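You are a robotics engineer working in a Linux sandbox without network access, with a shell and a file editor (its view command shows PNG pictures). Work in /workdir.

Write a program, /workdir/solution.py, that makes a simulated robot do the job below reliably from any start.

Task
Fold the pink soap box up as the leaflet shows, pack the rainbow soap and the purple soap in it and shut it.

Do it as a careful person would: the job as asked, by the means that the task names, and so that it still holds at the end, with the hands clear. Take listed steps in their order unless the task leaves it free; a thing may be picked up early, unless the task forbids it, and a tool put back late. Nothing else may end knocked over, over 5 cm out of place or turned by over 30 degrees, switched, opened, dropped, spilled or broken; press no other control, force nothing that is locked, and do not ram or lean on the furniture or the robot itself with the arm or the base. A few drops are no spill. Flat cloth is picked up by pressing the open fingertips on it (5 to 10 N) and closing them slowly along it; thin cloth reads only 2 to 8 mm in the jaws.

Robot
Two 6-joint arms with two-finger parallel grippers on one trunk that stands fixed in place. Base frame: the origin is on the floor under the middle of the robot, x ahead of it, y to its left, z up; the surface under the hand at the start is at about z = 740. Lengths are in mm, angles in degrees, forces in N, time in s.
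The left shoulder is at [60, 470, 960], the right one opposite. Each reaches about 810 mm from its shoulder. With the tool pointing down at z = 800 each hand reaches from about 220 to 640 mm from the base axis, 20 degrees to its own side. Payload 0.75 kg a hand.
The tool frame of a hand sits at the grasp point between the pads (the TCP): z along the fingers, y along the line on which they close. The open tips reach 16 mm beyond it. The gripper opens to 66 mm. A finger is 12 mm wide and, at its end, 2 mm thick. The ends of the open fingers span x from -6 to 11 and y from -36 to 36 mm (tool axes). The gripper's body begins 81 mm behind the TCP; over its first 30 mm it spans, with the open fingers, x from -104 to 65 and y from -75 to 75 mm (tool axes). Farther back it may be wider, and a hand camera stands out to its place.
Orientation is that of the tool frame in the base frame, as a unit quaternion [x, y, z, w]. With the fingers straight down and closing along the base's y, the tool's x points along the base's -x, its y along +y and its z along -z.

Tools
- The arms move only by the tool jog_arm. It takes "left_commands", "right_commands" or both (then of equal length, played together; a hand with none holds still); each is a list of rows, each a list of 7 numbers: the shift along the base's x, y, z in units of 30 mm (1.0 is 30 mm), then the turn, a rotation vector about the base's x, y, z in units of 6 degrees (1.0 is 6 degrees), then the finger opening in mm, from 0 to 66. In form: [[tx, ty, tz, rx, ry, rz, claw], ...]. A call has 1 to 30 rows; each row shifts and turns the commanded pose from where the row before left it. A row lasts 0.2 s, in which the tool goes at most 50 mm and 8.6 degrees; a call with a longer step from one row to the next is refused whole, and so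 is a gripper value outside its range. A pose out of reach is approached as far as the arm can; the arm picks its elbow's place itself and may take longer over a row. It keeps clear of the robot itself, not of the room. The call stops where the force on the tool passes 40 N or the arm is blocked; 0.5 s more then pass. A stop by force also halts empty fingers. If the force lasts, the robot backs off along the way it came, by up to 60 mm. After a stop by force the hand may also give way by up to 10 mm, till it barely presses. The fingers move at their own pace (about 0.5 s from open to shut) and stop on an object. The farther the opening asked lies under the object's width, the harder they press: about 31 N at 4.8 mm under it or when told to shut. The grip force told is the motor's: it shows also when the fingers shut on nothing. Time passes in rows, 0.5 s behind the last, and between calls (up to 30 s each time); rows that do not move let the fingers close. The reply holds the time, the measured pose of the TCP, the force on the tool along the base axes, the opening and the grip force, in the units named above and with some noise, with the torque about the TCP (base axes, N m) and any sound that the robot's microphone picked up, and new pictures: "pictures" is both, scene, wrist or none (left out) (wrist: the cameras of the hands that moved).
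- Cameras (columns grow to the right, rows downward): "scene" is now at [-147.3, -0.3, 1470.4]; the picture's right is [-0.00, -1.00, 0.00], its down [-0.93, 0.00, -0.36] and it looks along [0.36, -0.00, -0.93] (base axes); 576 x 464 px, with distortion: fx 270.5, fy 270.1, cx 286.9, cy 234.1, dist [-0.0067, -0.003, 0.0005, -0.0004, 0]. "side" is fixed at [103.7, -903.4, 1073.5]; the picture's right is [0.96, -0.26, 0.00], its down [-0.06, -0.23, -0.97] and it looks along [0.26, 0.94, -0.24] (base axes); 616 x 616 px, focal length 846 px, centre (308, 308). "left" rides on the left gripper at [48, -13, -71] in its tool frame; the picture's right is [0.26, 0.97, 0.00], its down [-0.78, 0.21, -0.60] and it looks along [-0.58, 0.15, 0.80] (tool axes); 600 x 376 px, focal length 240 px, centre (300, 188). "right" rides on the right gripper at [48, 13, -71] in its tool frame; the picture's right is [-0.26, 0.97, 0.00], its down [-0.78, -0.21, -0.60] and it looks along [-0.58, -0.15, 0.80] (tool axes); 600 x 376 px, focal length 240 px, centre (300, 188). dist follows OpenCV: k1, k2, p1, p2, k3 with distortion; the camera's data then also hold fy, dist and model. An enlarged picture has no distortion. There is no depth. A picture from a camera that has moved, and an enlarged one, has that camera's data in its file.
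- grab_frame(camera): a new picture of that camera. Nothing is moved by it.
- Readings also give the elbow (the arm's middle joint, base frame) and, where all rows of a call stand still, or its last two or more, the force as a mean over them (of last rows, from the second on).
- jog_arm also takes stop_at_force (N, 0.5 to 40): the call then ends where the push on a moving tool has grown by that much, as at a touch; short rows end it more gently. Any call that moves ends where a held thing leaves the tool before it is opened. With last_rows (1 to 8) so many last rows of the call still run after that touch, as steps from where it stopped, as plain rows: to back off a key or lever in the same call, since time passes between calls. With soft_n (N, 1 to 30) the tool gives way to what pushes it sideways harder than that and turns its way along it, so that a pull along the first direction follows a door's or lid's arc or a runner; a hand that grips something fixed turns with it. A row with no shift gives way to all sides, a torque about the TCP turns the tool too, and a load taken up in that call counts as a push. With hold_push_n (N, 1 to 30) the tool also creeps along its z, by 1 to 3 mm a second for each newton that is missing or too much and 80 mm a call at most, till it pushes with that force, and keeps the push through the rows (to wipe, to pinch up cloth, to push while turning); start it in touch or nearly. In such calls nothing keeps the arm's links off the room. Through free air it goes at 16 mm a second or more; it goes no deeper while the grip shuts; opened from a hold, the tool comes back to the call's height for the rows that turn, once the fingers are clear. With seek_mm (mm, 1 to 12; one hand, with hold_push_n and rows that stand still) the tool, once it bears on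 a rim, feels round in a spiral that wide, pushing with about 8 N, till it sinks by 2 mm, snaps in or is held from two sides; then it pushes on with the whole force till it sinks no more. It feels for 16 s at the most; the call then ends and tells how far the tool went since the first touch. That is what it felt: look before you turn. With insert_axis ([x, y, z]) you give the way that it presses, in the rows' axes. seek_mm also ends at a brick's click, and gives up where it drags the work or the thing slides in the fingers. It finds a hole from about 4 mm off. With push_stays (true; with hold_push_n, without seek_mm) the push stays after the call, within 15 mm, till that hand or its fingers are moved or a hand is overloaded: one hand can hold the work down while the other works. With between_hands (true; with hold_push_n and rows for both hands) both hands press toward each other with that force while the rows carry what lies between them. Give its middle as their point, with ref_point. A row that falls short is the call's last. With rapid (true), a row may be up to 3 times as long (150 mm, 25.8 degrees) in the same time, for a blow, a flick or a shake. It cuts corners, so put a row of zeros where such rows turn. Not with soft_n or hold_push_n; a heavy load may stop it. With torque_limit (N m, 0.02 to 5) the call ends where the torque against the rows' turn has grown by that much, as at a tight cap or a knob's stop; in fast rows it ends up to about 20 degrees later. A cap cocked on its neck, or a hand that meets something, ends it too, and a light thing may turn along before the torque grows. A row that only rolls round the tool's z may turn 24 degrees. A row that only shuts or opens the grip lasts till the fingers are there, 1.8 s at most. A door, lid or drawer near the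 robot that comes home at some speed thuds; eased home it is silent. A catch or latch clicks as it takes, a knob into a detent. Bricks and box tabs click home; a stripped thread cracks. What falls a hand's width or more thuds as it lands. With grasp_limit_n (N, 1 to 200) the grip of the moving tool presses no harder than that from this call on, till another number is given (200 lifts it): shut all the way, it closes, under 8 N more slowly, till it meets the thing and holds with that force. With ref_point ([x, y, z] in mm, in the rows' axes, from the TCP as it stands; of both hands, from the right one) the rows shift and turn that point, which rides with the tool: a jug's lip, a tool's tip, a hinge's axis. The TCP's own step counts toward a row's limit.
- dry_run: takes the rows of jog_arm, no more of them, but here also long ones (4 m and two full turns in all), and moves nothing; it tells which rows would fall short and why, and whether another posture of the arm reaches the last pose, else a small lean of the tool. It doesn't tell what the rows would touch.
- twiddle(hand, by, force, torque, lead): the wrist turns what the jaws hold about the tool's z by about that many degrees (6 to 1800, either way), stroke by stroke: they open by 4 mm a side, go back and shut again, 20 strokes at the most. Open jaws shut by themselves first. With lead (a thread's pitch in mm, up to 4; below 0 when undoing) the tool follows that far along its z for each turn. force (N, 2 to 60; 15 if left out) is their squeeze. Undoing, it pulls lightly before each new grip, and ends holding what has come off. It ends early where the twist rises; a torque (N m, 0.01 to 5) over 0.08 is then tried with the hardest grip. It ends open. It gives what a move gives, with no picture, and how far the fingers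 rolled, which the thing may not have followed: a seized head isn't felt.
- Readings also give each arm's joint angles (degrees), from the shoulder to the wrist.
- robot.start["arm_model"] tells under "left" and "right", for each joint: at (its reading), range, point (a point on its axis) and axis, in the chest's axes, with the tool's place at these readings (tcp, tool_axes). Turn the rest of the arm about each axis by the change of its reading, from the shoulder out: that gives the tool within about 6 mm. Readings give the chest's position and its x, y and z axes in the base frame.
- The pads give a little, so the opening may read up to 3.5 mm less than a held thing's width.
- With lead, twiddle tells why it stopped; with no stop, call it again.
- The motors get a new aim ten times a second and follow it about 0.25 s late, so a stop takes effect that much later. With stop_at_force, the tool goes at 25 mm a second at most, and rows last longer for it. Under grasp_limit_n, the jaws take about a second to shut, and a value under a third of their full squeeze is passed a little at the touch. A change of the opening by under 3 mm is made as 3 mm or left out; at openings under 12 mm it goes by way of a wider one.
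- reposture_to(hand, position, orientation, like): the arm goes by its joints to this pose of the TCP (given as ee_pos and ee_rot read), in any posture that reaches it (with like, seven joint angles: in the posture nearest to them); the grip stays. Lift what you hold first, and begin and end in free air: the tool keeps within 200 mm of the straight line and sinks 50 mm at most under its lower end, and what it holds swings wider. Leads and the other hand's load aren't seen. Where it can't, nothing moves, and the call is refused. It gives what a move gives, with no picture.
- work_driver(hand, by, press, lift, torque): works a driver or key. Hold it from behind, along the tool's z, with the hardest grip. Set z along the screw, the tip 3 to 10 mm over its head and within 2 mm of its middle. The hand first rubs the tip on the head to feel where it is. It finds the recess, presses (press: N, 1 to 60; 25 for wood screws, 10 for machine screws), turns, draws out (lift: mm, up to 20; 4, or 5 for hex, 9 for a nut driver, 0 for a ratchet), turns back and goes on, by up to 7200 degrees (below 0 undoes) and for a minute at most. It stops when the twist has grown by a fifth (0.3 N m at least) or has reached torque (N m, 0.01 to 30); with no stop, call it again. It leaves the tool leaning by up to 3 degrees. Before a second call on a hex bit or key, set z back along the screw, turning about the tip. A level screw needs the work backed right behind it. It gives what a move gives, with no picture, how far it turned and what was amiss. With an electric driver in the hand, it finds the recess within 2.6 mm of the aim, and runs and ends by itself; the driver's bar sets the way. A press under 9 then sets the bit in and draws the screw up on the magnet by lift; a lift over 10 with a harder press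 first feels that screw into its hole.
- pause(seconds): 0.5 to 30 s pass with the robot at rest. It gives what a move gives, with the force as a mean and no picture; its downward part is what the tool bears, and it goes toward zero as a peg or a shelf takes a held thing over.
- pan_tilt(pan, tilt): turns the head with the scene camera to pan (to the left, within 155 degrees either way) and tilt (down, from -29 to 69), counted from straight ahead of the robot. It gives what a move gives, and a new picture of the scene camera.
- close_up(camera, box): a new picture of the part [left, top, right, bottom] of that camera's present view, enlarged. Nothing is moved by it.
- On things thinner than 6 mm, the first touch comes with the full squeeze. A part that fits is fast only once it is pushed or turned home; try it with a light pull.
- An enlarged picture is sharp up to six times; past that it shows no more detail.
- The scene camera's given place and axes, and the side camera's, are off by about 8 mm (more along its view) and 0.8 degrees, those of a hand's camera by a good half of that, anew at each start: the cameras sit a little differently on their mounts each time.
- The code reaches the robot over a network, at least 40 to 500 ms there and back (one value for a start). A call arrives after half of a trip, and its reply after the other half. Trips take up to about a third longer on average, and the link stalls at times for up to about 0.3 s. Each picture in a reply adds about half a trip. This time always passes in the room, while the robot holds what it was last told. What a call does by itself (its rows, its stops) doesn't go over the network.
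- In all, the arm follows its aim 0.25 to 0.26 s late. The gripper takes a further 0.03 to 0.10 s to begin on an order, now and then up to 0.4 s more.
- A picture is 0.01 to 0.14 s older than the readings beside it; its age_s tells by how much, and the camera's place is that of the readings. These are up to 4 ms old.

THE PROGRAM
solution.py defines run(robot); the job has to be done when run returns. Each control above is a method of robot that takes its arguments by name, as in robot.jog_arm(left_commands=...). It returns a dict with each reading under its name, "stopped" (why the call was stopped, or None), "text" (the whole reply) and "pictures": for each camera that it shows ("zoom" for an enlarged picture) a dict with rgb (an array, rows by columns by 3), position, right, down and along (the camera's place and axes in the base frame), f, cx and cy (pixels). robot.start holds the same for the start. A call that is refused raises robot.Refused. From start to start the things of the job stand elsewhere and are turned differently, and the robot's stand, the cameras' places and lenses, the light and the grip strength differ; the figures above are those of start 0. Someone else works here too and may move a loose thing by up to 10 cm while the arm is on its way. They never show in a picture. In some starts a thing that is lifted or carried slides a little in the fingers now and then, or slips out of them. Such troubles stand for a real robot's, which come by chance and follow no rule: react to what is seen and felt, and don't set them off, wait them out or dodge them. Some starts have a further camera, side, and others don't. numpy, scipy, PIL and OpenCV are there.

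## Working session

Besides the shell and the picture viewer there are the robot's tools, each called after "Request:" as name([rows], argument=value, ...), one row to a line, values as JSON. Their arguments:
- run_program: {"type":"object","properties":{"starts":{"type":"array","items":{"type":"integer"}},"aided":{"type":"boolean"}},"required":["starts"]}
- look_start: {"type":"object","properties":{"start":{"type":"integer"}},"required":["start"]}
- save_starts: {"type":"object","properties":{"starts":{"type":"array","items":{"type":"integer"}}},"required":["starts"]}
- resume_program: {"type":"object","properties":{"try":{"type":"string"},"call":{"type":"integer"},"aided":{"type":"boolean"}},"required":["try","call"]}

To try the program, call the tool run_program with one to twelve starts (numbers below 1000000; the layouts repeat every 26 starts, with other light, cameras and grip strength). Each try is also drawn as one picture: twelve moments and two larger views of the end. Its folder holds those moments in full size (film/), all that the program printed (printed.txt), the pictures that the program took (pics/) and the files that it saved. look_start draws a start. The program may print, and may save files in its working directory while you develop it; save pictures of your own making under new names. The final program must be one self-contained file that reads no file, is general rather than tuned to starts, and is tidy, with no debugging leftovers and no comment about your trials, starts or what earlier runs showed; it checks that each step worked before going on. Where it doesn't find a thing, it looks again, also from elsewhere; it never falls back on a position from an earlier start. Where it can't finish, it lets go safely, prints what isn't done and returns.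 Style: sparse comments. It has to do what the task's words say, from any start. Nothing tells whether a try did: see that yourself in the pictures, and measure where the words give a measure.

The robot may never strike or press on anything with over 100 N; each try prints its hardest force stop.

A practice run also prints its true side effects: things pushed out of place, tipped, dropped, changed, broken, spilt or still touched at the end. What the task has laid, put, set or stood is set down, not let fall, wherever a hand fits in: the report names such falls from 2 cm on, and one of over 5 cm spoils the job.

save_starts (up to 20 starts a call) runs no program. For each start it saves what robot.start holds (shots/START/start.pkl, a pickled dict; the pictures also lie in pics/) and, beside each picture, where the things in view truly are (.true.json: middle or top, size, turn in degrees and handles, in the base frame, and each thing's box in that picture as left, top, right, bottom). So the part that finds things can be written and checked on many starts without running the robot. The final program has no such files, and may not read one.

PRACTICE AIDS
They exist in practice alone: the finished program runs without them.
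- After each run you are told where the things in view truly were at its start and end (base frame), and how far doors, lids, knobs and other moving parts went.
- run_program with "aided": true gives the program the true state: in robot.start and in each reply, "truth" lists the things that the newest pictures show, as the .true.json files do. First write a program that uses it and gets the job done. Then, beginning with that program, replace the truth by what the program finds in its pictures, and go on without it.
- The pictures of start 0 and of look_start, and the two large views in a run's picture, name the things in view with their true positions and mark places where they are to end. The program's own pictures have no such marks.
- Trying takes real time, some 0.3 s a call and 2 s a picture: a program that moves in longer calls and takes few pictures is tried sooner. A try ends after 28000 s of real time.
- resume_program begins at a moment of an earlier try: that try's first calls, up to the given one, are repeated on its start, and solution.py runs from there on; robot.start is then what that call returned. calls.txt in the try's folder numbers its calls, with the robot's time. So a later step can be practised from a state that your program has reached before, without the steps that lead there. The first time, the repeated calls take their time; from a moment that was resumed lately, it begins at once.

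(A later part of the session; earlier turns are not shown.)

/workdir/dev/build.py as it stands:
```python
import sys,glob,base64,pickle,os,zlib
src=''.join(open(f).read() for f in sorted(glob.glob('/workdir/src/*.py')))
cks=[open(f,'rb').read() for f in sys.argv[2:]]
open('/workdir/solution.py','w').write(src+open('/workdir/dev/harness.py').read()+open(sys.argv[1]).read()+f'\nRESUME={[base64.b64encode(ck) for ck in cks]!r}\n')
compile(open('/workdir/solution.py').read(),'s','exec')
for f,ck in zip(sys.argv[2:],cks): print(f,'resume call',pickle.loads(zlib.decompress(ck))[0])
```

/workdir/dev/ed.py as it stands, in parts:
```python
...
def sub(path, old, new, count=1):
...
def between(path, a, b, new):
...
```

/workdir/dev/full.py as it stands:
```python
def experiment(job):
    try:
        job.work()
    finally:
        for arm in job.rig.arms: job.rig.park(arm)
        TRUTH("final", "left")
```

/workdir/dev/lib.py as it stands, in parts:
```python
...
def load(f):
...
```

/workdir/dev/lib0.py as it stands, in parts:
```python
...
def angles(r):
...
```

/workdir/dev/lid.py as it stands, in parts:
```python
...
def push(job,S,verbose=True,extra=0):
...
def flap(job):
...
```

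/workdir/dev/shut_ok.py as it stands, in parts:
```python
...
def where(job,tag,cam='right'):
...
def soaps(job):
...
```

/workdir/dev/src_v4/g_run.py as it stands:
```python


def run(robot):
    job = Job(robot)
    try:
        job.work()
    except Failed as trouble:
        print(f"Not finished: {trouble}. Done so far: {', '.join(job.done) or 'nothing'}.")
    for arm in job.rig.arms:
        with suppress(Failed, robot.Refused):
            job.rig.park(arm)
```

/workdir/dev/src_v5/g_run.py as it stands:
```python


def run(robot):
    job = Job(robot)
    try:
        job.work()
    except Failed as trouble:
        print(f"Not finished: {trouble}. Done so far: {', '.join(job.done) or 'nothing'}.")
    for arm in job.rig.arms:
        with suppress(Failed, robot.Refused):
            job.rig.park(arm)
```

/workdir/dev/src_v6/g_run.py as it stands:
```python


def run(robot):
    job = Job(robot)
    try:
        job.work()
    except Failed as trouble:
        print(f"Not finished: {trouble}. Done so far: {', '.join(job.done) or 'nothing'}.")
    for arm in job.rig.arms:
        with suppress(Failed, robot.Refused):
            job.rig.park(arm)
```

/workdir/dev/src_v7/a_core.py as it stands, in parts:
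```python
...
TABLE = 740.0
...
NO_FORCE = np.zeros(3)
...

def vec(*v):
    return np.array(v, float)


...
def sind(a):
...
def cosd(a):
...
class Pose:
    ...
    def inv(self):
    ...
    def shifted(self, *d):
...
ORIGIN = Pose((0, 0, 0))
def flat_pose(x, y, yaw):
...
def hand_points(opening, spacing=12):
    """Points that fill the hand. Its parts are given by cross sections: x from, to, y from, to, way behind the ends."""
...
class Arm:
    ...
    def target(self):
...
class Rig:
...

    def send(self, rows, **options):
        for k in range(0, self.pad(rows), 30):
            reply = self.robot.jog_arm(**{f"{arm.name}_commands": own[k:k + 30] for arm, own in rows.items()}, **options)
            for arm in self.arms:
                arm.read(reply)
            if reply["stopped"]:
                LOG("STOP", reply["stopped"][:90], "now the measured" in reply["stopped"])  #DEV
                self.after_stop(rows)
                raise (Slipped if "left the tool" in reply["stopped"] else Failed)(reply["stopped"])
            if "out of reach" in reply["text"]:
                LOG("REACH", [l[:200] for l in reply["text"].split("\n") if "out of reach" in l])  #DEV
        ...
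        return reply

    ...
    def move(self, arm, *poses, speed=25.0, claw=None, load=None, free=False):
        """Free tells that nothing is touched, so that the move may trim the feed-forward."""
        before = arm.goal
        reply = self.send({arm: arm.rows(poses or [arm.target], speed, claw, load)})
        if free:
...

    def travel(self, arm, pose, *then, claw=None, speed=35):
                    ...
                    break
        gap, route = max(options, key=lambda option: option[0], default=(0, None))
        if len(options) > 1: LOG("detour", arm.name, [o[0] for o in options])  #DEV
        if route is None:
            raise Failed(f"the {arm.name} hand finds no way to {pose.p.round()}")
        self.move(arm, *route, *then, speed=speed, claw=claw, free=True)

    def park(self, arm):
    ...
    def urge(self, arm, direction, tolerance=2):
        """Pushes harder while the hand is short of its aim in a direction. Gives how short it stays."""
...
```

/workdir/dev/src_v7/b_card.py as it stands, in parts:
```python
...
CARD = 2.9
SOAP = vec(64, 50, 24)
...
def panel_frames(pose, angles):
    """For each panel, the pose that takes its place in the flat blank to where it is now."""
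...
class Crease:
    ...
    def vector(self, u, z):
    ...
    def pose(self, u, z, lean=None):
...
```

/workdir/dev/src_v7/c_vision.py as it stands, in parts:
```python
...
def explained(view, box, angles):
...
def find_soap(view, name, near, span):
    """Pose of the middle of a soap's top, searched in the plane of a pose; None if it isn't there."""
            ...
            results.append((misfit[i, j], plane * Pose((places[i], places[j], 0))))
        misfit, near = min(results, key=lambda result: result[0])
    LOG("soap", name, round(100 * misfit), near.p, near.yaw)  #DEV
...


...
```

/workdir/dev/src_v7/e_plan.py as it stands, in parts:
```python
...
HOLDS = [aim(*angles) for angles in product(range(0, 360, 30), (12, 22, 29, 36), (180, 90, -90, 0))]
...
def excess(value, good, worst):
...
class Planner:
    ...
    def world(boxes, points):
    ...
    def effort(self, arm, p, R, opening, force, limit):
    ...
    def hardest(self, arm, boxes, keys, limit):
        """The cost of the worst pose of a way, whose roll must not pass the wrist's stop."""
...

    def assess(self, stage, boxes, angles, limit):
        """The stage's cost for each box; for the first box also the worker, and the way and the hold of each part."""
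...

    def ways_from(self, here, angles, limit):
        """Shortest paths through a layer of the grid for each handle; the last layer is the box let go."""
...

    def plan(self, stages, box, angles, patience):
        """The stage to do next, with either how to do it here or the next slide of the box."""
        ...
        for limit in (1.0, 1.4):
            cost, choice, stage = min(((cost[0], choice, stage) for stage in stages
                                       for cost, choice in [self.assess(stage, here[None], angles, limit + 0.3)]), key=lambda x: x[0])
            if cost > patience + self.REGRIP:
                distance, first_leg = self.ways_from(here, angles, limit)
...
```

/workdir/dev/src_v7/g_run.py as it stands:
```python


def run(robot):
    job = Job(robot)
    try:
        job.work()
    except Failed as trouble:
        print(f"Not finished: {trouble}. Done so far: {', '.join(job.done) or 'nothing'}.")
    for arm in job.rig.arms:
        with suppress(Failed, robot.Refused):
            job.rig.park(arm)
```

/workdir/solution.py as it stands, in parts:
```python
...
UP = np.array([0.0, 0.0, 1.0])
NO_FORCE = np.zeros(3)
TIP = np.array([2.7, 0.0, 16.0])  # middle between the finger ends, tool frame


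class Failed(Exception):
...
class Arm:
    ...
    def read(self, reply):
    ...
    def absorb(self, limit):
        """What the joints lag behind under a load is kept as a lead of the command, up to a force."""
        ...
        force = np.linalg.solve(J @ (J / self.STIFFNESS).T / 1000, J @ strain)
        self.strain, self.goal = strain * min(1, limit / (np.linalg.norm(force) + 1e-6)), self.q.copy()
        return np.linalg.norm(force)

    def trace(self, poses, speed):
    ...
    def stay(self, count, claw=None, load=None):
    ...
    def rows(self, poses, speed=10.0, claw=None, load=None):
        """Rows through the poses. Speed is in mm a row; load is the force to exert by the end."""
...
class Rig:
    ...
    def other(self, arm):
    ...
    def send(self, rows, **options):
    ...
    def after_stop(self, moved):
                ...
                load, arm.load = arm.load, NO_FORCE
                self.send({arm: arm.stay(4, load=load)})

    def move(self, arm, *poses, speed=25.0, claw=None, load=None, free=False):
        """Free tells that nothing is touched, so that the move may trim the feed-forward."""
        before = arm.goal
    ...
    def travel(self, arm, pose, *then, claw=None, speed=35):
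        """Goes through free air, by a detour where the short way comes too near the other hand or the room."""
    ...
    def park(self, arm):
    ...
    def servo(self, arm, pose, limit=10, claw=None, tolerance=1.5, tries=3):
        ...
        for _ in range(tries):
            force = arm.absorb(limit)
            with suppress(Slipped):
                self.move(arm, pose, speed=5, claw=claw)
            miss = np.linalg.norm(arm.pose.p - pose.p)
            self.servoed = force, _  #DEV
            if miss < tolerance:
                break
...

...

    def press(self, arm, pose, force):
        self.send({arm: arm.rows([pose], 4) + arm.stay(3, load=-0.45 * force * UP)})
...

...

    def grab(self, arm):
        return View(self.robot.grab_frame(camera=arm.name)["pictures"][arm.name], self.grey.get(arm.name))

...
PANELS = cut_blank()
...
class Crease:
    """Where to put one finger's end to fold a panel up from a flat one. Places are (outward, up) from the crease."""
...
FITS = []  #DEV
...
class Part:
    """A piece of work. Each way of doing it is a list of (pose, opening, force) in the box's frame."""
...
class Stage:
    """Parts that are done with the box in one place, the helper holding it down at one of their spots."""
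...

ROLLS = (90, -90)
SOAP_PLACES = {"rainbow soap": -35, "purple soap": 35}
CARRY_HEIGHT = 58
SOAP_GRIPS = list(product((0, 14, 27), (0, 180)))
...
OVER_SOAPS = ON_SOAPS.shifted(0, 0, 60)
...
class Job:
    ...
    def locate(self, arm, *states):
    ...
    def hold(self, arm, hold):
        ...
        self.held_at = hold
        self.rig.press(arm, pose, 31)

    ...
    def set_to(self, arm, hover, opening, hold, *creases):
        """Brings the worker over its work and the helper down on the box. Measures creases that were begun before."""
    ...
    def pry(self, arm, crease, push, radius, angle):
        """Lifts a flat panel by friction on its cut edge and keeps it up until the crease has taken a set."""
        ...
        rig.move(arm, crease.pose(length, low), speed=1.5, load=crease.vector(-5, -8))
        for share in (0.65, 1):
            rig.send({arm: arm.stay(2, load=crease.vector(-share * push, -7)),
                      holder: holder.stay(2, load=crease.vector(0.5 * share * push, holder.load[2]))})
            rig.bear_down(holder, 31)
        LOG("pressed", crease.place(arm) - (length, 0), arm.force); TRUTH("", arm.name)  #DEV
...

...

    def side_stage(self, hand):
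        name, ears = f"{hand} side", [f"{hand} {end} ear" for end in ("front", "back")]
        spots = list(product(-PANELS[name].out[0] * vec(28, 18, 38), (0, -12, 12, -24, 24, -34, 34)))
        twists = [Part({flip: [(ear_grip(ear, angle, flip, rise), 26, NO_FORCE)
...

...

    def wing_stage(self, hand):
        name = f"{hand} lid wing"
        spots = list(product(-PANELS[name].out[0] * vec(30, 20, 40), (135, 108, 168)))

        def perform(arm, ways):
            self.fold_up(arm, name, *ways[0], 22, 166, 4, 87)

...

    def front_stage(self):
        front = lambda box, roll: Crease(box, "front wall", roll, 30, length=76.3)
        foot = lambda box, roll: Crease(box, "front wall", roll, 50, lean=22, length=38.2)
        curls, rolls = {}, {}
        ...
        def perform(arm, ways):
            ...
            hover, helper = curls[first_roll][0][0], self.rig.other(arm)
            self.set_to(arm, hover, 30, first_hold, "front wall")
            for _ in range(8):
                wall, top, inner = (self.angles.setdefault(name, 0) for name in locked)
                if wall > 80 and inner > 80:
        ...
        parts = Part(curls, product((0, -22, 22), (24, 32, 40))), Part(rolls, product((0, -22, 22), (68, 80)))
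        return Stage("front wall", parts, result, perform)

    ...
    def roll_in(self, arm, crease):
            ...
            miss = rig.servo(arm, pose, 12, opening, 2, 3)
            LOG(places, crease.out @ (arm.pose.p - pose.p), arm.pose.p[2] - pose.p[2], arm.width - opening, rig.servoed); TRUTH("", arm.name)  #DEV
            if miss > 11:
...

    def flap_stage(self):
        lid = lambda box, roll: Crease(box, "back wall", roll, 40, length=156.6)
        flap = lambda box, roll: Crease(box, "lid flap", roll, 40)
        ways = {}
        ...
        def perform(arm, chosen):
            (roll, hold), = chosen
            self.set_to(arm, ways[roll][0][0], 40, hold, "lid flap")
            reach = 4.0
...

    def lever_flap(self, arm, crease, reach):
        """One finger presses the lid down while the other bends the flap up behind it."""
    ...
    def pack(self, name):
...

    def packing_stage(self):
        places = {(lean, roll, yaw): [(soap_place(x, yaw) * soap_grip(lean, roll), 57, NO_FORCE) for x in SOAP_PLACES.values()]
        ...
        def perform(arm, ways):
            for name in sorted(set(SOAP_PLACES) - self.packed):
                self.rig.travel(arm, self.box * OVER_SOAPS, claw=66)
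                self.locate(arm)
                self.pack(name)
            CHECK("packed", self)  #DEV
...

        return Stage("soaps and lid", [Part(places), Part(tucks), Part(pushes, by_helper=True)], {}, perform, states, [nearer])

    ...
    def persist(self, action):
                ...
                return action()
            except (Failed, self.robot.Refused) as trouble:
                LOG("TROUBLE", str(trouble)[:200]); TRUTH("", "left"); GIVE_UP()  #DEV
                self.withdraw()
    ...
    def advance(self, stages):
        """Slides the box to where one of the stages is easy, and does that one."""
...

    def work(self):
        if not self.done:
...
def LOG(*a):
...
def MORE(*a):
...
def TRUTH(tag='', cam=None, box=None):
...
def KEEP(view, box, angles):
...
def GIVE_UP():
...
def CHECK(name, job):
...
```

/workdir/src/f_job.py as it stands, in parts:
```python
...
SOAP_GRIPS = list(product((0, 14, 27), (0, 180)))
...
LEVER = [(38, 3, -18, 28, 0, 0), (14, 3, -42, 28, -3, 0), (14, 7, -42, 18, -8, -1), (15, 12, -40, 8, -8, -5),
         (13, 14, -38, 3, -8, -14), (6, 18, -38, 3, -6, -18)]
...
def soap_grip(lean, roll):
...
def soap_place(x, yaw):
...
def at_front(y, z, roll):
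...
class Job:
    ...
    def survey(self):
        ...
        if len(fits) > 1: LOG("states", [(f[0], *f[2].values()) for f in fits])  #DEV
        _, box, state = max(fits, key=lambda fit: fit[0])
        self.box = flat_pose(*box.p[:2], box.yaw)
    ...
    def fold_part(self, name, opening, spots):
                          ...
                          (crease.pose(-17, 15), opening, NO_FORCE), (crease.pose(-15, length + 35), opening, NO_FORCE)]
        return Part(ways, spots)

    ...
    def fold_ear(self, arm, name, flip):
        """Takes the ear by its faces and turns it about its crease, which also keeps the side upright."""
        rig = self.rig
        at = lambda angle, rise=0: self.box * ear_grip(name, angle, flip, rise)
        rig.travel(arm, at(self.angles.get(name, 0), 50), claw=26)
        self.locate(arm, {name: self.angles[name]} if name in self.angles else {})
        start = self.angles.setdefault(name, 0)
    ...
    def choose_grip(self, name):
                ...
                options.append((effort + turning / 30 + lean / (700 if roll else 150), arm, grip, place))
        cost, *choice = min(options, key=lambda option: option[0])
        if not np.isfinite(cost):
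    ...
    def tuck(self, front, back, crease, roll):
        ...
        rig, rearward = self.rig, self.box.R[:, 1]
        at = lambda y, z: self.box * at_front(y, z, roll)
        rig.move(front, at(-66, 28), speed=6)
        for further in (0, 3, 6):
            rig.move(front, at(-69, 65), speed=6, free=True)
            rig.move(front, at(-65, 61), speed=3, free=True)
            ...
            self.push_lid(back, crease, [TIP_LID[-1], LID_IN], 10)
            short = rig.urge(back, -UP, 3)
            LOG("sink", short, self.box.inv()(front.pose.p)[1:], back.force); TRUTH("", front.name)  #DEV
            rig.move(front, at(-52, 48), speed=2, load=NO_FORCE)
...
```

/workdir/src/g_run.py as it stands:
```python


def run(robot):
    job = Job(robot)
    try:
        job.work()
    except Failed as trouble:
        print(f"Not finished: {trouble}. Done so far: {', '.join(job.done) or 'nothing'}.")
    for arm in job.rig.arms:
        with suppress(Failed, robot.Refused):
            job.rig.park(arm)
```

```bash
cd /workdir && cat dev/ed.py && cat > /tmp/e.py <<'E'
exec(open('/workdir/dev/ed.py').read())
G='/workdir/src/g_run.py'
sub(A,'''TIP = np.array([2.7, 0.0, 16.0])  # middle between the finger ends, tool frame
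''','''TIP = np.array([2.7, 0.0, 16.0])  # middle between the finger ends, tool frame
HOLD_READING = 31  # force read on the hand that holds the box down
''')
sub(A,'''        self.strain, self.goal = strain * min(1, limit / (np.linalg.norm(force) + 1e-6)), self.q.copy()
        return np.linalg.norm(force)
''','''        self.strain, self.goal = strain * min(1, limit / (np.linalg.norm(force) + 1e-6)), self.q.copy()
''')
sub(A,'''            force = arm.absorb(limit)
''','''            arm.absorb(limit)
''')
sub(A,'''            self.servoed = force, _  #DEV
''','')
sub(F,''', arm.width - opening, rig.servoed)''',''', arm.width - opening, np.linalg.norm(rig.other(arm).force))''')
sub(A,'''                self.send({arm: arm.stay(4, load=load)})
''','''                self.send({arm: arm.stay(4, load=load)})
                if np.linalg.norm(arm.force) > HOLD_READING:
                    self.bear_down(arm)
''')
between(A,'    def press(self','    def grab(self','''    def press(self, arm, pose):
        self.send({arm: arm.rows([pose], 4) + arm.stay(3, load=-14 * UP)})
        self.bear_down(arm)

    def bear_down(self, arm):
        """Presses more or less till the force reads as it should."""
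        for _ in range(3):
            missing = HOLD_READING - np.linalg.norm(arm.force)
            LOG("press", arm.name, arm.load, arm.force)  #DEV
            if -2 < missing < 3:
                break
            self.send({arm: arm.stay(2, load=(*arm.load[:2], np.clip(arm.load[2] - 0.65 * missing, -37, -5)))})

''')
sub(F,'self.rig.press(arm, pose, 31)','self.rig.press(arm, pose)')
sub(F,'rig.bear_down(holder, 31)','rig.bear_down(holder)')
sub(F,'for share in (0.65, 1):','for share in (0.5, 0.8, 1):')
sub(F,'22, 166, 4, 87)','22, 166, 1.5, 87)')
sub(F,'CARRY_HEIGHT = 58','CARRY_HEIGHT = 48')
sub(F,'''            except (Failed, self.robot.Refused) as trouble:
''','''            except (Failed, self.robot.Refused, ValueError, cv2.error) as trouble:
                if not isinstance(trouble, Failed): LOG("ODD", traceback.format_exc()[-700:])  #DEV
''')
s=open(F).read(); i=s.index('    def work(self):')
open(F,'w').write(s[:i]+'''    def assemble(self):
        for names, stage_for in zip(STEPS, (self.side_stage, self.front_stage, self.wing_stage, self.flap_stage, self.packing_stage)):
            while stages := [stage_for(name) for name in names if name not in self.done]:
                self.done.append(self.persist(lambda: self.advance(stages)).name)
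                CHECK(self.done[-1].replace(" ", "_"), self)  #DEV

    def work(self):
        if self.done: return self.assemble()  #DEV
        self.persist(self.prepare)
        self.done.append("measuring")
        CHECK("ready", self)  #DEV
        self.assemble()
''')
sub(F,'''ROLLS = (90, -90)
''','''STEPS = ("left side", "right side"), ("front wall",), ("left lid wing", "right lid wing"), ("lid flap",), ("soaps and lid",)
ROLLS = (90, -90)
''')
sub(F,'''    def side_stage(self, hand):
        name, ears = f"{hand} side", [f"{hand} {end} ear" for end in ("front", "back")]
''','''    def side_stage(self, name):
        ears = [ear for ear, panel in PANELS.items() if panel.parent == name]
''')
sub(F,'''    def wing_stage(self, hand):
        name = f"{hand} lid wing"
''','''    def wing_stage(self, name):
''')
sub(F,'def front_stage(self):','def front_stage(self, name):')
sub(F,'''(self.angles.setdefault(name, 0) for name in locked)''','''(self.angles.setdefault(panel, 0) for panel in locked)''')
sub(F,'''Crease(box, "front wall", roll, 30, length=76.3)''','''Crease(box, name, roll, 30, length=76.3)''')
sub(F,'''Crease(box, "front wall", roll, 50, lean=22, length=38.2)''','''Crease(box, name, roll, 50, lean=22, length=38.2)''')
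sub(F,'''self.set_to(arm, hover, 30, first_hold, "front wall")''','''self.set_to(arm, hover, 30, first_hold, name)''')
sub(F,'''return Stage("front wall", parts''','''return Stage(name, parts''')
sub(F,'def flap_stage(self):','def flap_stage(self, name):')
sub(F,'''Crease(box, "lid flap", roll, 40)''','''Crease(box, name, roll, 40)''')
between(F,'''            self.set_to(arm, ways[roll][0][0], 40, hold, "lid flap")''','    def lever_flap','''            self.set_to(arm, ways[roll][0][0], 40, hold, name)
            reach = 4.0
            for _ in range(4):
                if self.angles.setdefault(name, 0) < 25:
                    self.pry(arm, lid(self.box, roll), 9, 125, 50)
                self.lever_flap(arm, flap(self.box, roll), reach)
                self.angles.update({"back wall": 6, "lid": 8})
                self.locate(arm, {name: 58})
                if self.angles[name] > 54:
                    return
                reach -= min(5, (60 - self.angles[name]) / 2)
            raise Failed("the lid flap doesn't stay up")

        return Stage(name, [Part(ways, product((0, -22, 22), (15, 5, 25)))], {name: 60}, perform)

''')
sub(F,'def packing_stage(self):','def packing_stage(self, name):')
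sub(F,'''            for name in sorted(set(SOAP_PLACES) - self.packed):
                self.rig.travel(arm, self.box * OVER_SOAPS, claw=66)
                self.locate(arm)
                self.pack(name)''','''            for soap in sorted(set(SOAP_PLACES) - self.packed):
                self.rig.travel(arm, self.box * OVER_SOAPS, claw=66)
                self.locate(arm)
                self.pack(soap)''')
sub(F,'''        return Stage("soaps and lid", [Part(places), Part(tucks), Part(pushes, by_helper=True)], {}, perform, states, [nearer])''',
'''        return Stage(name, [Part(places), Part(tucks), Part(pushes, by_helper=True)], {}, perform, states, [nearer])''')
open(G,'w').write('''

def run(robot):
    job = Job(robot)
    try:
        job.work()
    except Failed as trouble:
        left = [name for names in STEPS for name in names if name not in job.done]
        print(f"Stopped: {trouble}. Not done: {', '.join(left)}.")
    for arm in job.rig.arms:
        with suppress(Failed, robot.Refused):
            job.rig.park(arm)
''')
E
python3 /tmp/e.py
cat > dev/final.py <<'E'
import glob,re,sys
src=''.join(open(f).read() for f in sorted(glob.glob('/workdir/src/*.py')))
out='\n'.join(l for l in src.split('\n') if not l.endswith('#DEV'))
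path=sys.argv[1] if len(sys.argv)>1 else '/workdir/solution.py'
open(path,'w').write(out); compile(out,'s','exec')
for w in 'LOG TRUTH CHECK MORE KEEP FITS GIVE_UP DEV truth traceback label open\\( pickle'.split():
    for i,l in enumerate(out.split('\n')):
        if re.search(r'\b'+w+(r'\b' if w[-1]!='(' else ''),l): print('LEFT',i+1,l)
print(len(out.split('\n')),'lines; longest',max(map(len,out.split('\n'))))
E
python3 dev/final.py /tmp/sol.py; python3 -m pyflakes /tmp/sol.py; python3 -m pycodestyle --max-line-length=130 /tmp/sol.py | head; awk 'length>125' /tmp/sol.py | wc -l; awk 'length>130' /tmp/sol.py | wc -l; grep -n "_stage(" dev/*.py | head
```

```text
A,B,C,D,E,F=['/workdir/src/'+n+'.py' for n in ('a_core','b_card','c_vision','d_calib','e_plan','f_job')]
def sub(path, old, new, count=1):
    s=open(path).read()
    assert old in s, (path, old[:80])
    open(path,'w').write(s.replace(old,new,count))
def between(path, a, b, new):
    s=open(path).read()
    i=s.index(a);j=s.index(b,i+1) if b else len(s)
    open(path,'w').write(s[:i]+new+s[j:])
LEFT 885         patches, _ = ndimage.label(grown(tall, 20))
1898 lines; longest 146
21
12
dev/front.py:3:    for group in (lambda: map(job.side_stage, ("left","right")), lambda: [job.front_stage()]):
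dev/shut2.py:3:    stage=job.packing_stage()
dev/t12.py:6:    job.states=job.packing_stage().states
dev/t13.py:4:st=job.front_stage()
dev/t15.py:6:st=job.packing_stage();here=vec(*job.box.p[:2],job.box.yaw)
dev/t2.py:22:    for group in (lambda: map(job.side_stage, hands), lambda: [job.front_stage()], lambda: map(job.wing_stage, hands),lambda: [job.flap_stage()], lambda: [job.packing_stage()]):
python3.13: No module named pyflakes
python3.13: No module named pycodestyle
```

```bash
cd /workdir && awk 'length>120 {print NR": "$0}' /tmp/sol.py; python3 - <<'E'
import ast,re,collections
s=open('/tmp/sol.py').read(); t=ast.parse(s)
names=collections.Counter(re.findall(r'[A-Za-z_]\w*',s))
for n in ast.walk(t):
    if isinstance(n,(ast.FunctionDef,ast.ClassDef)) and names[n.name]<2: print('unused def',n.name)
    if isinstance(n,(ast.Import,ast.ImportFrom)):
        for a in n.names:
            if names[a.asname or a.name]<2: print('unused import',a.name)
    if isinstance(n,ast.FunctionDef):
        st={x.id for x in ast.walk(n) if isinstance(x,ast.Name) and isinstance(x.ctx,ast.Store)}|{a.arg for a in n.args.args}
        ld={x.id for x in ast.walk(n) if isinstance(x,ast.Name) and isinstance(x.ctx,ast.Load)}
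        if st-ld-{'_','self'}: print(n.name,st-ld-{'_','self'})
attrs_s={x.attr for x in ast.walk(t) if isinstance(x,ast.Attribute) and isinstance(x.ctx,ast.Store)}
attrs_l={x.attr for x in ast.walk(t) if isinstance(x,ast.Attribute) and isinstance(x.ctx,ast.Load)}
print('attrs',attrs_s-attrs_l)
for n in t.body:
    if isinstance(n,ast.Assign):
        for x in ast.walk(n.targets[0]):
            if isinstance(x,ast.Name) and names[x.id]<2: print('unused const',x.id)
E
cat dev/t2.py
```

```text
185:         """Takes the robot's commanded pose from the readings, or by going back over rows. The filter finds what is off."""
371:             reply = self.robot.jog_arm(**{f"{arm.name}_commands": own[k:k + 30] for arm, own in rows.items()}, **options)
413:         tree, hand = cKDTree(other.pose(hand_points(round(other.width)))), hand_points(round(max(arm.width, claw or 0)), 30)
688:     return {name: frame * Pose((0, 0, CARD * (frame.inv()(view.pose.p)[2] > CARD / 2))) for name, frame in frames.items()}
700:     """The surfaces that are turned toward the camera, each with its panel and that panel's frame as the camera has it."""
791:     """Refines the pose and the bent creases. Gives both, the number of edge points that agree, and their information."""
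820:     """Fits the box from near and from farther off. Gives pose and creases, or None if neither fit explains the picture."""
835:     x, y = np.meshgrid(*[np.arange(-int(size / cell), int(size / cell) + 1) * cell for size in SOAP[:2] / 2], indexing="ij")
839:         colours = vec((105, 55, 150), (45, 80, 170), (60, 135, 70), (220, 190, 50), (220, 120, 40), (190, 50, 45), (210,) * 3)
911:     p = np.clip(p, (270, -np.inf, TABLE + 90), (450, np.inf, np.inf)) + np.outer(np.arange(0, 250, 10), (0, arm.sign, 0))
1060:             own, now = self.effort(arm, self.world(boxes[alive], pose.p[None])[:, 0], R @ pose.R, round(opening), R @ force, limit)
1081:         swept = [np.concatenate([pose(hand_points(round(opening))) for pose, opening, _ in keys]) for keys in part.ways.values()]
1082:         cost = np.array([excess(gap(hands, points, 25), 25, 11) for points in swept]) + excess(gap(raised, hand_points(0, 3), 12), 12, 4)
1083:         return np.where(cost <= 1, cost / 2 + np.linalg.norm(np.subtract(part.spots, part.spots[0]), axis=1) / 600, np.inf)
1093:         holds = [h for h in range(len(HOLDS)) if all(np.isfinite(c[:, h]).any() for c in stage.crowding)] if held else [0]
1136:             return self.hardest(handle.arm, boxes, [(handle.pose, 26, NO_FORCE), (handle.pose.shifted(0, 0, 45), 26, NO_FORCE)], limit)
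1197:                                        for cost, choice in [self.assess(stage, here[None], angles, limit + 0.3)]), key=lambda x: x[0])
1200:                 totals, there = min(((self.assess(other, self.grid, angles, limit)[0] + distance, other) for other in stages),
1210: STEPS = ("left side", "right side"), ("front wall",), ("left lid wing", "right lid wing"), ("lid flap",), ("soaps and lid",)
1224: LIFT_LID = [(4, 9, 18, 36), (14, 10, 17, 38), (30, 10, 15, 38), (50, 10, 13, 38), (70, 10, 12, 38), (90, 12, 12, 38), (89, 18, 30, 38)]
1235:     return panel_frames(ORIGIN, {name: angle, panel.parent: 83})[name] * Pose(panel.crease + 33 * out + (2.5 + rise) * up, axes)
1255:     """One finger bears on the lid and the other hangs behind the back wall. Gives pose, opening and the direction into the lid."""
1296:         seen = {name: soap for name in SOAP_PLACES if (soap := find_soap(view, name, Pose((400, -50, TABLE + 27)), 450))}
1321:                 fits.append((explained(view, box, angles), flat_pose(*box.p[:2], box.yaw), {name: max(0, angles[name]) for name in state}))
1358:         self.rig.send({arm: arm.stay(3, load=NO_FORCE) + arm.rows([pose.shifted(0, 0, 8), pose.shifted(0, 0, rise)], 20)})
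1397:         rig.send({arm: arm.stay(2, claw=30) + arm.rows([self.box * grip.pose * Pose((0, 0, -24)), self.box * above], 15)})
1430:             z = np.clip(length * sind(a) - 5 - 0.1 * a, 0, radius) if a < 90 else CARD / 2 * (1 - cosd(a)) + radius * sind(a)
1443:             ways[roll] = [(wide.pose(length + 12, 60), 40, NO_FORCE), (wide.pose(length + 3, 0), 40, wide.vector(-16, 4.5)),
1444:                           (wide.pose(length - 6, 20), 40, wide.vector(-15, -3)), (crease.pose(0, 22), opening, crease.vector(-10, 0)),
1465:                 self.rig.move(arm, crease.pose(-0.3 * length, length), crease.pose(0, length + 20), crease.pose(-15, length + 35),
1522:                            (under.pose(40, 0), 50, crease.vector(-12, 7)), (under.pose(5, 25), 50, crease.vector(-10, 0))]
1604:         rig.send({arm: arm.rows([upright], 6, load=NO_FORCE) + arm.stay(3, claw=30) + arm.rows([upright.shifted(0, 0, 70)], 15)})
1617:                           *[(*flap(ORIGIN, roll).straddle(step[:2], step[2:4]), crease.vector(*step[4:])) for step in LEVER[1::2]]]
1742:         """The back hand pushes the lid up until it stays half open, while the front hand holds the box down by the soaps."""
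1751:         rig.send({front: front.stay(3, load=NO_FORCE) + front.rows([pressing.shifted(0, 0, 8), pressing.shifted(0, 0, 35)], 8)})
1756:         rig.move(front, self.box * at_front(-72, 65, roll), self.box * at_front(-68, 25, roll), speed=12, claw=0, free=True)
1802:         rig.move(back, back.target.shifted(crease.vector(6, 10)), back.target.shifted(crease.vector(20, 80)), speed=8, load=NO_FORCE)
1807:         places = {(lean, roll, yaw): [(soap_place(x, yaw) * soap_grip(lean, roll), 57, NO_FORCE) for x in SOAP_PLACES.values()]
1814:             pushes[roll] = [(crease.pose(90, 125) * ASIDE, 64, NO_FORCE), (crease.pose(165, 80), 0, NO_FORCE), (crease.pose(145, 4), 0, NO_FORCE)]
1819:         states = [{"back wall": wall, "lid": lid} for wall, lid in ((5, 10), (28, 14), (52, 20), (52, 42), (85, 84), (87, 96))]
1878:         for names, stage_for in zip(STEPS, (self.side_stage, self.front_stage, self.wing_stage, self.flap_stage, self.packing_stage)):
unused def run
unused def __mul__
unused def __call__
move {'reply'}
travel {'gap'}
tuck {'short'}
attrs set()
exec(open('/workdir/dev/lib.py').read())
class Rm(Room):
    def __init__(s,n):
        T=truth(n);x,y=np.arange(0,800,4.),np.arange(-700,700,4.);P=np.stack(np.meshgrid(x,y,indexing='ij'),-1)
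        a,b=T['rainbow soap'],T['purple soap'];c=(vec(*a['centre'])+b['centre'])[:2]/2;Rr=turn(UP,a['yaw']-4)[:2,:2]
        l=np.abs((P-c)@Rr);low=(l[...,0]<62)&(l[...,1]<102)
        lx,ly,lyaw=LEAF[n];l=(P-(lx,ly))@turn(UP,lyaw)[:2,:2];tall=(np.abs(l[...,0])<205)&(l[...,1]>0)|(x[:,None]>760)
        s.low,s.tall=(ndimage.distance_transform_edt(~m)*4 for m in(low,tall))
        t=T['pink soap box'];s.on_table=flat_pose(*t['centre'][:2],t['yaw'])(card_points({}))
        s.soaps={k:Pose((*T[k]['centre'][:2],767),turn(UP,T[k]['yaw'])) for k in SOAP_PLACES}
# middle of the leaflet's front edge, read off the top views
LEAF={0:(555,65,-86),1:(565,325,-103),2:(597,190,-88),3:(610,300,-95),4:(600,330,-95),5:(612,280,-86),6:(585,195,-77),7:(660,60,-85),8:(655,110,-90),9:(638,-50,-94),10:(648,270,-87),11:(605,0,-83),12:(690,215,-77),13:(552,140,-90),14:(610,-100,-103),15:(620,60,-104),16:(610,135,-75),17:(640,150,-103),18:(630,-50,-86),19:(620,-80,-97),20:(632,70,-90),21:(625,15,-94),22:(618,240,-97),23:(640,160,-103),24:(635,255,-77),25:(622,90,-90)}
_c=Planner.crowding;_C={}
def cached(part,states):
    key=(repr([sorted(x.items()) for x in states]),repr(part.spots),repr([k[0].p.round() for w in part.ways.values() for k in w]))
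    if key not in _C:_C[key]=_c(part,states)
    return _C[key]
Planner.crowding=staticmethod(cached)
def sim(n):
    job=Job(FakeRobot(n));job.rig.room=Rm(n);job.soaps=job.rig.room.soaps;t=truth(n)['pink soap box'];job.box=flat_pose(*t['centre'][:2],t['yaw'])
    hands='left','right';out=[];t0=time.time()
    for group in (lambda: map(job.side_stage, hands), lambda: [job.front_stage()], lambda: map(job.wing_stage, hands),lambda: [job.flap_stage()], lambda: [job.packing_stage()]):
        while stages:=[s for s in group() if s.name not in job.done]:
            for k in range(8):
                try:stage,choice,slide=job.planner.plan(stages,job.box,job.angles,.05*k)
                except Failed as e:print(n,*out,'FAILED',e);return
                if choice:break
                LOG('slide',slide[0].label,len(slide[1]));job.box=slide[1][-1]
            c=job.planner.assess(stage,vec(*job.box.p[:2],job.box.yaw)[None],job.angles,1.3)[0][0]
            out.append(f"{'>'*k}{''.join(w[0] for w in stage.name.split())}:{choice[0].name[0].upper()}({job.box.p[0]:.0f},{job.box.p[1]:.0f},{job.box.yaw:.0f}){c:.2f}")
            job.done.append(stage.name);job.angles.update(stage.result)
    print(n,*out,f'{time.time()-t0:.0f}s',flush=True)
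if __name__=='__main__':
    QUIET=len(sys.argv)>2
    for n in map(int,sys.argv[1:]):sim(n)
```

```bash
cd /workdir && cat > /tmp/e.py <<'E'
exec(open('/workdir/dev/ed.py').read())
sub(A,'''"""Takes the robot's commanded pose from the readings, or by going back over rows. The filter finds what is off."""''',
 '''"""Estimates the robot's commanded pose, from the readings or by going back over rows that weren't played."""''')
sub(A,'''    def send(self, rows, **options):''','''    def send(self, rows):''')
sub(A,'''for arm, own in rows.items()}, **options)''','''for arm, own in rows.items()})''')
sub(A,'''        reply = self.send({arm: arm.rows(poses or''','''        self.send({arm: arm.rows(poses or''')
sub(A,'''        tree, hand = cKDTree(other.pose(hand_points(round(other.width)))), hand_points(round(max(arm.width, claw or 0)), 30)
        options = []
''','''        tree = cKDTree(other.pose(hand_points(round(other.width))))
        hand, options = hand_points(round(max(arm.width, claw or 0)), 30), []
''')
sub(A,'''        gap, route = max(options, key=lambda option: option[0], default=(0, None))
        if len(options) > 1: LOG("detour", arm.name, [o[0] for o in options])  #DEV
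        if route is None:
            raise Failed(f"the {arm.name} hand finds no way to {pose.p.round()}")
''','''        if len(options) > 1: LOG("detour", arm.name, [o[0] for o in options])  #DEV
        if not options:
            raise Failed(f"the {arm.name} hand finds no way to {pose.p.round()}")
        _, route = max(options, key=first)
''')
sub(A,'''def vec(*v):''','''def first(items):
    return items[0]


def vec(*v):''')
sub(C,'''    return {name: frame * Pose((0, 0, CARD * (frame.inv()(view.pose.p)[2] > CARD / 2))) for name, frame in frames.items()}
''','''    return {name: frame * Pose((0, 0, CARD * (frame.inv()(view.pose.p)[2] > CARD / 2)))
            for name, frame in frames.items()}
''')
sub(C,'''"""The surfaces that are turned toward the camera, each with its panel and that panel's frame as the camera has it."""''',
 '''"""The surfaces that are turned toward the camera, each with its panel and that panel's frame in camera axes."""''')
sub(C,'''"""Refines the pose and the bent creases. Gives both, the number of edge points that agree, and their information."""''',
 '''"""Refines the pose and the bent creases. Gives both, how many edge points agree, and their information matrix."""''')
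sub(C,'''"""Fits the box from near and from farther off. Gives pose and creases, or None if neither fit explains the picture."""''',
 '''"""Fits the box with a narrow and a wide search. Gives pose and creases, or None if neither fit is good."""''')
sub(C,'''    x, y = np.meshgrid(*[np.arange(-int(size / cell), int(size / cell) + 1) * cell for size in SOAP[:2] / 2], indexing="ij")
''','''    x, y = np.meshgrid(*[np.arange(-n, n + 1) * cell for n in (SOAP[:2] / 2 / cell).astype(int)], indexing="ij")
''')
sub(C,'''        colours = vec((105, 55, 150), (45, 80, 170), (60, 135, 70), (220, 190, 50), (220, 120, 40), (190, 50, 45), (210,) * 3)
''','''        colours = vec((105, 55, 150), (45, 80, 170), (60, 135, 70), (220, 190, 50), (220, 120, 40), (190, 50, 45),
                      (210, 210, 210))
''')
sub(C,'max(fits, key=lambda fit: fit[0])','max(fits, key=first)')
sub(C,'min(results, key=lambda result: result[0])','min(results, key=first)')
sub(D,'''    p = np.clip(p, (270, -np.inf, TABLE + 90), (450, np.inf, np.inf)) + np.outer(np.arange(0, 250, 10), (0, arm.sign, 0))
''','''    p = np.clip(p, (270, -np.inf, TABLE + 90), (450, np.inf, np.inf))
    p = p + np.outer(np.arange(0, 250, 10), (0, arm.sign, 0))
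''')
sub(E,'''            own, now = self.effort(arm, self.world(boxes[alive], pose.p[None])[:, 0], R @ pose.R, round(opening), R @ force, limit)
''','''            p = self.world(boxes[alive], pose.p[None])[:, 0]
            own, now = self.effort(arm, p, R @ pose.R, round(opening), R @ force, limit)
''')
between(E,'        swept = [np.concatenate','    def assess','''        swept = [np.concatenate([pose(hand_points(round(opening))) for pose, opening, _ in keys])
                 for keys in part.ways.values()]
        cost = np.array([excess(gap(hands, points, 25), 25, 11) for points in swept])
        cost += excess(gap(raised, hand_points(0, 3), 12), 12, 4)
        off_first = np.linalg.norm(np.subtract(part.spots, part.spots[0]), axis=1)
        return np.where(cost <= 1, cost / 2 + off_first / 600, np.inf)

''')
sub(E,'''        holds = [h for h in range(len(HOLDS)) if all(np.isfinite(c[:, h]).any() for c in stage.crowding)] if held else [0]
''','''        holds = [h for h in range(len(HOLDS) if held else 1) if all(np.isfinite(c[:, h]).any() for c in stage.crowding)]
''')
sub(E,'''            return self.hardest(handle.arm, boxes, [(handle.pose, 26, NO_FORCE), (handle.pose.shifted(0, 0, 45), 26, NO_FORCE)], limit)
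''','''            keys = [(handle.pose.shifted(0, 0, rise), 26, NO_FORCE) for rise in (0, 45)]
            return self.hardest(handle.arm, boxes, keys, limit)
''')
sub(E,'''            cost, choice, stage = min(((cost[0], choice, stage) for stage in stages
                                       for cost, choice in [self.assess(stage, here[None], angles, limit + 0.3)]), key=lambda x: x[0])
''','''            (cost,), choice, stage = min([(*self.assess(stage, here[None], angles, limit + 0.3), stage)
                                          for stage in stages], key=first)
''')
sub(E,'''                totals, there = min(((self.assess(other, self.grid, angles, limit)[0] + distance, other) for other in stages),
                                    key=lambda x: x[0].min())
''','''                totals, there = min([(self.assess(other, self.grid, angles, limit)[0] + distance, other)
                                     for other in stages], key=lambda option: option[0].min())
''')
# the local name "first" in ways_from would hide the helper
s=open(E).read(); i=s.index('    def ways_from'); j=s.index('    def plan(')
import re
s=s[:i]+re.sub(r'\bfirst\b','away',s[i:j])+s[j:]; open(E,'w').write(s)
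sub(F,'''STEPS = ("left side", "right side"), ("front wall",), ("left lid wing", "right lid wing"), ("lid flap",), ("soaps and lid",)
''','''STEPS = [["left side", "right side"], ["front wall"], ["left lid wing", "right lid wing"], ["lid flap"],
         ["soaps and lid"]]
''')
sub(F,'''(70, 10, 12, 38), (90, 12, 12, 38), (89, 18, 30, 38)]''','''(70, 10, 12, 38),
            (90, 12, 12, 38), (89, 18, 30, 38)]''')
sub(F,'''    return panel_frames(ORIGIN, {name: angle, panel.parent: 83})[name] * Pose(panel.crease + 33 * out + (2.5 + rise) * up, axes)
''','''    frame = panel_frames(ORIGIN, {name: angle, panel.parent: 83})[name]
    return frame * Pose(panel.crease + 33 * out + (2.5 + rise) * up, axes)
''')
sub(F,'''"""One finger bears on the lid and the other hangs behind the back wall. Gives pose, opening and the direction into the lid."""''',
 '''"""One finger bears on the lid, the other hangs behind the back wall. Gives pose, opening and the way to push."""''')
sub(F,'''        seen = {name: soap for name in SOAP_PLACES if (soap := find_soap(view, name, Pose((400, -50, TABLE + 27)), 450))}
''','''        plane = Pose((400, -50, TABLE + 27))
        seen = {name: soap for name in SOAP_PLACES if (soap := find_soap(view, name, plane, 450))}
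''')
sub(F,'''                fits.append((explained(view, box, angles), flat_pose(*box.p[:2], box.yaw), {name: max(0, angles[name]) for name in state}))
''','''                measured = {name: max(0, angles[name]) for name in state}
                fits.append((explained(view, box, angles), flat_pose(*box.p[:2], box.yaw), measured))
''')
sub(F,'max(fits, key=lambda fit: fit[0])','max(fits, key=first)',9)
sub(F,'min(options, key=lambda option: option[0])','min(options, key=first)')
sub(F,'''        self.rig.send({arm: arm.stay(3, load=NO_FORCE) + arm.rows([pose.shifted(0, 0, 8), pose.shifted(0, 0, rise)], 20)})
''','''        rows = arm.stay(3, load=NO_FORCE) + arm.rows([pose.shifted(0, 0, 8), pose.shifted(0, 0, rise)], 20)
        self.rig.send({arm: rows})
''')
sub(F,'''        rig.send({arm: arm.stay(2, claw=30) + arm.rows([self.box * grip.pose * Pose((0, 0, -24)), self.box * above], 15)})
''','''        away = [self.box * grip.pose * Pose((0, 0, -24)), self.box * above]
        rig.send({arm: arm.stay(2, claw=30) + arm.rows(away, 15)})
''')
sub(F,'''            z = np.clip(length * sind(a) - 5 - 0.1 * a, 0, radius) if a < 90 else CARD / 2 * (1 - cosd(a)) + radius * sind(a)
''','''            if a < 90:
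                z = np.clip(length * sind(a) - 5 - 0.1 * a, 0, radius)
            else:
                z = CARD / 2 * (1 - cosd(a)) + radius * sind(a)
''')
between(F,'            ways[roll] = [(wide.pose(length + 12, 60)','        return Part(ways, spots)','''            ways[roll] = [(wide.pose(length + 12, 60), 40, NO_FORCE),
                          (wide.pose(length + 3, 0), 40, wide.vector(-16, 4.5)),
                          (wide.pose(length - 6, 20), 40, wide.vector(-15, -3)),
                          (crease.pose(0, 22), opening, crease.vector(-10, 0)),
                          (crease.pose(-17, 15), opening, NO_FORCE),
                          (crease.pose(-15, length + 35), opening, NO_FORCE)]
''')
sub(F,'''                self.rig.move(arm, crease.pose(-0.3 * length, length), crease.pose(0, length + 20), crease.pose(-15, length + 35),
                              speed=10, load=NO_FORCE)
''','''                self.rig.move(arm, crease.pose(-0.3 * length, length), crease.pose(0, length + 20),
                              crease.pose(-15, length + 35), speed=10, load=NO_FORCE)
''')
sub(F,'''crease.vector(-12, 7)), (under.pose(5, 25)''','''crease.vector(-12, 7)),
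                           (under.pose(5, 25)''')
sub(F,'''        rig.send({arm: arm.rows([upright], 6, load=NO_FORCE) + arm.stay(3, claw=30) + arm.rows([upright.shifted(0, 0, 70)], 15)})
''','''        rows = arm.rows([upright], 6, load=NO_FORCE) + arm.stay(3, claw=30)
        rig.send({arm: rows + arm.rows([upright.shifted(0, 0, 70)], 15)})
''')
sub(F,'''crease.vector(*step[4:])) for step in LEVER[1::2]]]''','''crease.vector(*step[4:]))
                            for step in LEVER[1::2]]]''')
sub(F,'''"""The back hand pushes the lid up until it stays half open, while the front hand holds the box down by the soaps."""''',
 '''"""The back hand pushes the lid up till it stays half open. The front hand holds the box down by the soaps."""''')
sub(F,'''        rig.send({front: front.stay(3, load=NO_FORCE) + front.rows([pressing.shifted(0, 0, 8), pressing.shifted(0, 0, 35)], 8)})
''','''        away = [pressing.shifted(0, 0, 8), pressing.shifted(0, 0, 35)]
        rig.send({front: front.stay(3, load=NO_FORCE) + front.rows(away, 8)})
''')
sub(F,'''        rig = self.rig
        rig.move(front, self.box * at_front(-72, 65, roll), self.box * at_front(-68, 25, roll), speed=12, claw=0, free=True)
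        rig.move(front, self.box * at_front(-55, 25, roll), speed=4)
''','''        at = lambda y, z: self.box * at_front(y, z, roll)
        self.rig.move(front, at(-72, 65), at(-68, 25), speed=12, claw=0, free=True)
        self.rig.move(front, at(-55, 25), speed=4)
''')
sub(F,'''            short = rig.urge(back, -UP, 3)
            LOG("sink", short, ''','''            rig.urge(back, -UP, 3)
            LOG("sink", back.pose.p[2] - back.target.p[2], ''')
sub(F,'''        rig.move(back, back.target.shifted(crease.vector(6, 10)), back.target.shifted(crease.vector(20, 80)), speed=8, load=NO_FORCE)
''','''        away = [back.target.shifted(crease.vector(*place)) for place in ((6, 10), (20, 80))]
        rig.move(back, *away, speed=8, load=NO_FORCE)
''')
sub(F,'''        places = {(lean, roll, yaw): [(soap_place(x, yaw) * soap_grip(lean, roll), 57, NO_FORCE) for x in SOAP_PLACES.values()]
                  for (lean, roll), yaw in product(SOAP_GRIPS, (90, -90))}
''','''        places = {(grip, yaw): [(soap_place(x, yaw) * soap_grip(*grip), 57, NO_FORCE) for x in SOAP_PLACES.values()]
                  for grip, yaw in product(SOAP_GRIPS, (90, -90))}
''')
sub(F,'''(crease.pose(165, 80), 0, NO_FORCE), (crease.pose(145, 4)''','''(crease.pose(165, 80), 0, NO_FORCE),
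                            (crease.pose(145, 4)''')
sub(F,'''        states = [{"back wall": wall, "lid": lid} for wall, lid in ((5, 10),''','''        states = [{"back wall": wall, "lid": lid}
                  for wall, lid in ((5, 10),''')
sub(F,'''        for names, stage_for in zip(STEPS, (self.side_stage, self.front_stage, self.wing_stage, self.flap_stage, self.packing_stage)):
''','''        makers = self.side_stage, self.front_stage, self.wing_stage, self.flap_stage, self.packing_stage
        for names, stage_for in zip(STEPS, makers):
''')
sub('/workdir/dev/t2.py','''    for group in (lambda: map(job.side_stage, hands), lambda: [job.front_stage()], lambda: map(job.wing_stage, hands),lambda: [job.flap_stage()], lambda: [job.packing_stage()]):
        while stages:=[s for s in group() if s.name not in job.done]:''','''    for names,mk in zip(STEPS,(job.side_stage,job.front_stage,job.wing_stage,job.flap_stage,job.packing_stage)):
        while stages:=[mk(x) for x in names if x not in job.done]:''')
E
python3 /tmp/e.py && python3 dev/final.py /tmp/sol.py; awk 'length>120 {print NR": "$0}' /tmp/sol.py; grep -n "\bfirst\b" /tmp/sol.py; grep -n "\.send(.*, *[a-z_]*=" /tmp/sol.py | grep -v "arm.rows\|stay"; cat dev/lib.py | head -20; time python3 dev/t2.py 0 6
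```

```text
LEFT 891         patches, _ = ndimage.label(grown(tall, 20))
1931 lines; longest 120
30:def first(items):
344:            # Joints that turn back are first taken across their dead band.
431:        _, route = max(options, key=first)
835:    return max(fits, key=first)[1:] if fits else None
867:        misfit, near = min(results, key=first)
1097:        """The stage's cost for each box; for the first box also the worker, and the way and the hold of each part."""
1209:                                          for stage in stages], key=first)
1308:        _, box, state = max(fits, key=first)
1339:        return max(fits, key=first)[1:] if fits else None
1696:        cost, *choice = min(options, key=first)
import glob,pickle,json,time,sys
exec(''.join(open(f).read() for f in sorted(glob.glob('/workdir/src/*.py'))))
np.set_printoptions(precision=1,suppress=True,linewidth=200)
def fmt(a):
    if isinstance(a,(float,np.floating)):return f'{a:.2f}' if abs(a)<1 else f'{a:.1f}'
    if isinstance(a,(list,tuple)):return '['+' '.join(map(fmt,a))+']'
    if isinstance(a,dict):return '{'+' '.join(f'{k}:{fmt(v)}' for k,v in a.items())+'}'
    return str(a)
QUIET=False
def LOG(*a):
    if not QUIET:print(' '.join(map(fmt,a)))
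def TRUTH(*a):pass
def load(f):
    d=json.load(open(f[:-4]+'.json'));d['rgb']=cv2.imread(f)[...,::-1].copy();return d
def truth(s):
    T={}
    for f in glob.glob(f'/workdir/shots/{s}/pics/*.true.json'):
        d=json.load(open(f))
        for x in (d['things'] if isinstance(d,dict) else d): T[x['name']]=x
    return T
0 >rs:R(300,-20,-52)0.45 >ls:L(340,140,-142)0.96 >fw:L(340,160,158)0.17 >rlw:L(440,80,68)0.16 >llw:L(300,280,-152)0.25 >lf:L(300,100,-52)0.17 >sal:R(380,40,-2)0.17 78s
6 >rs:L(320,200,8)0.75 >ls:L(320,200,-112)2.23 >fw:L(320,180,138)0.61 >llw:L(320,300,-162)0.29 >rlw:L(500,140,78)0.92 >lf:L(280,140,-72)0.38 >sal:R(320,120,-2)1.07 31s
real	1m50.767s
user	1m44.435s
sys	0m6.286s
```

```bash
cd /workdir && python3 dev/build.py dev/full.py && rm -rf dev/src_v8 && cp -r src dev/src_v8
```

```text
(no output)
```

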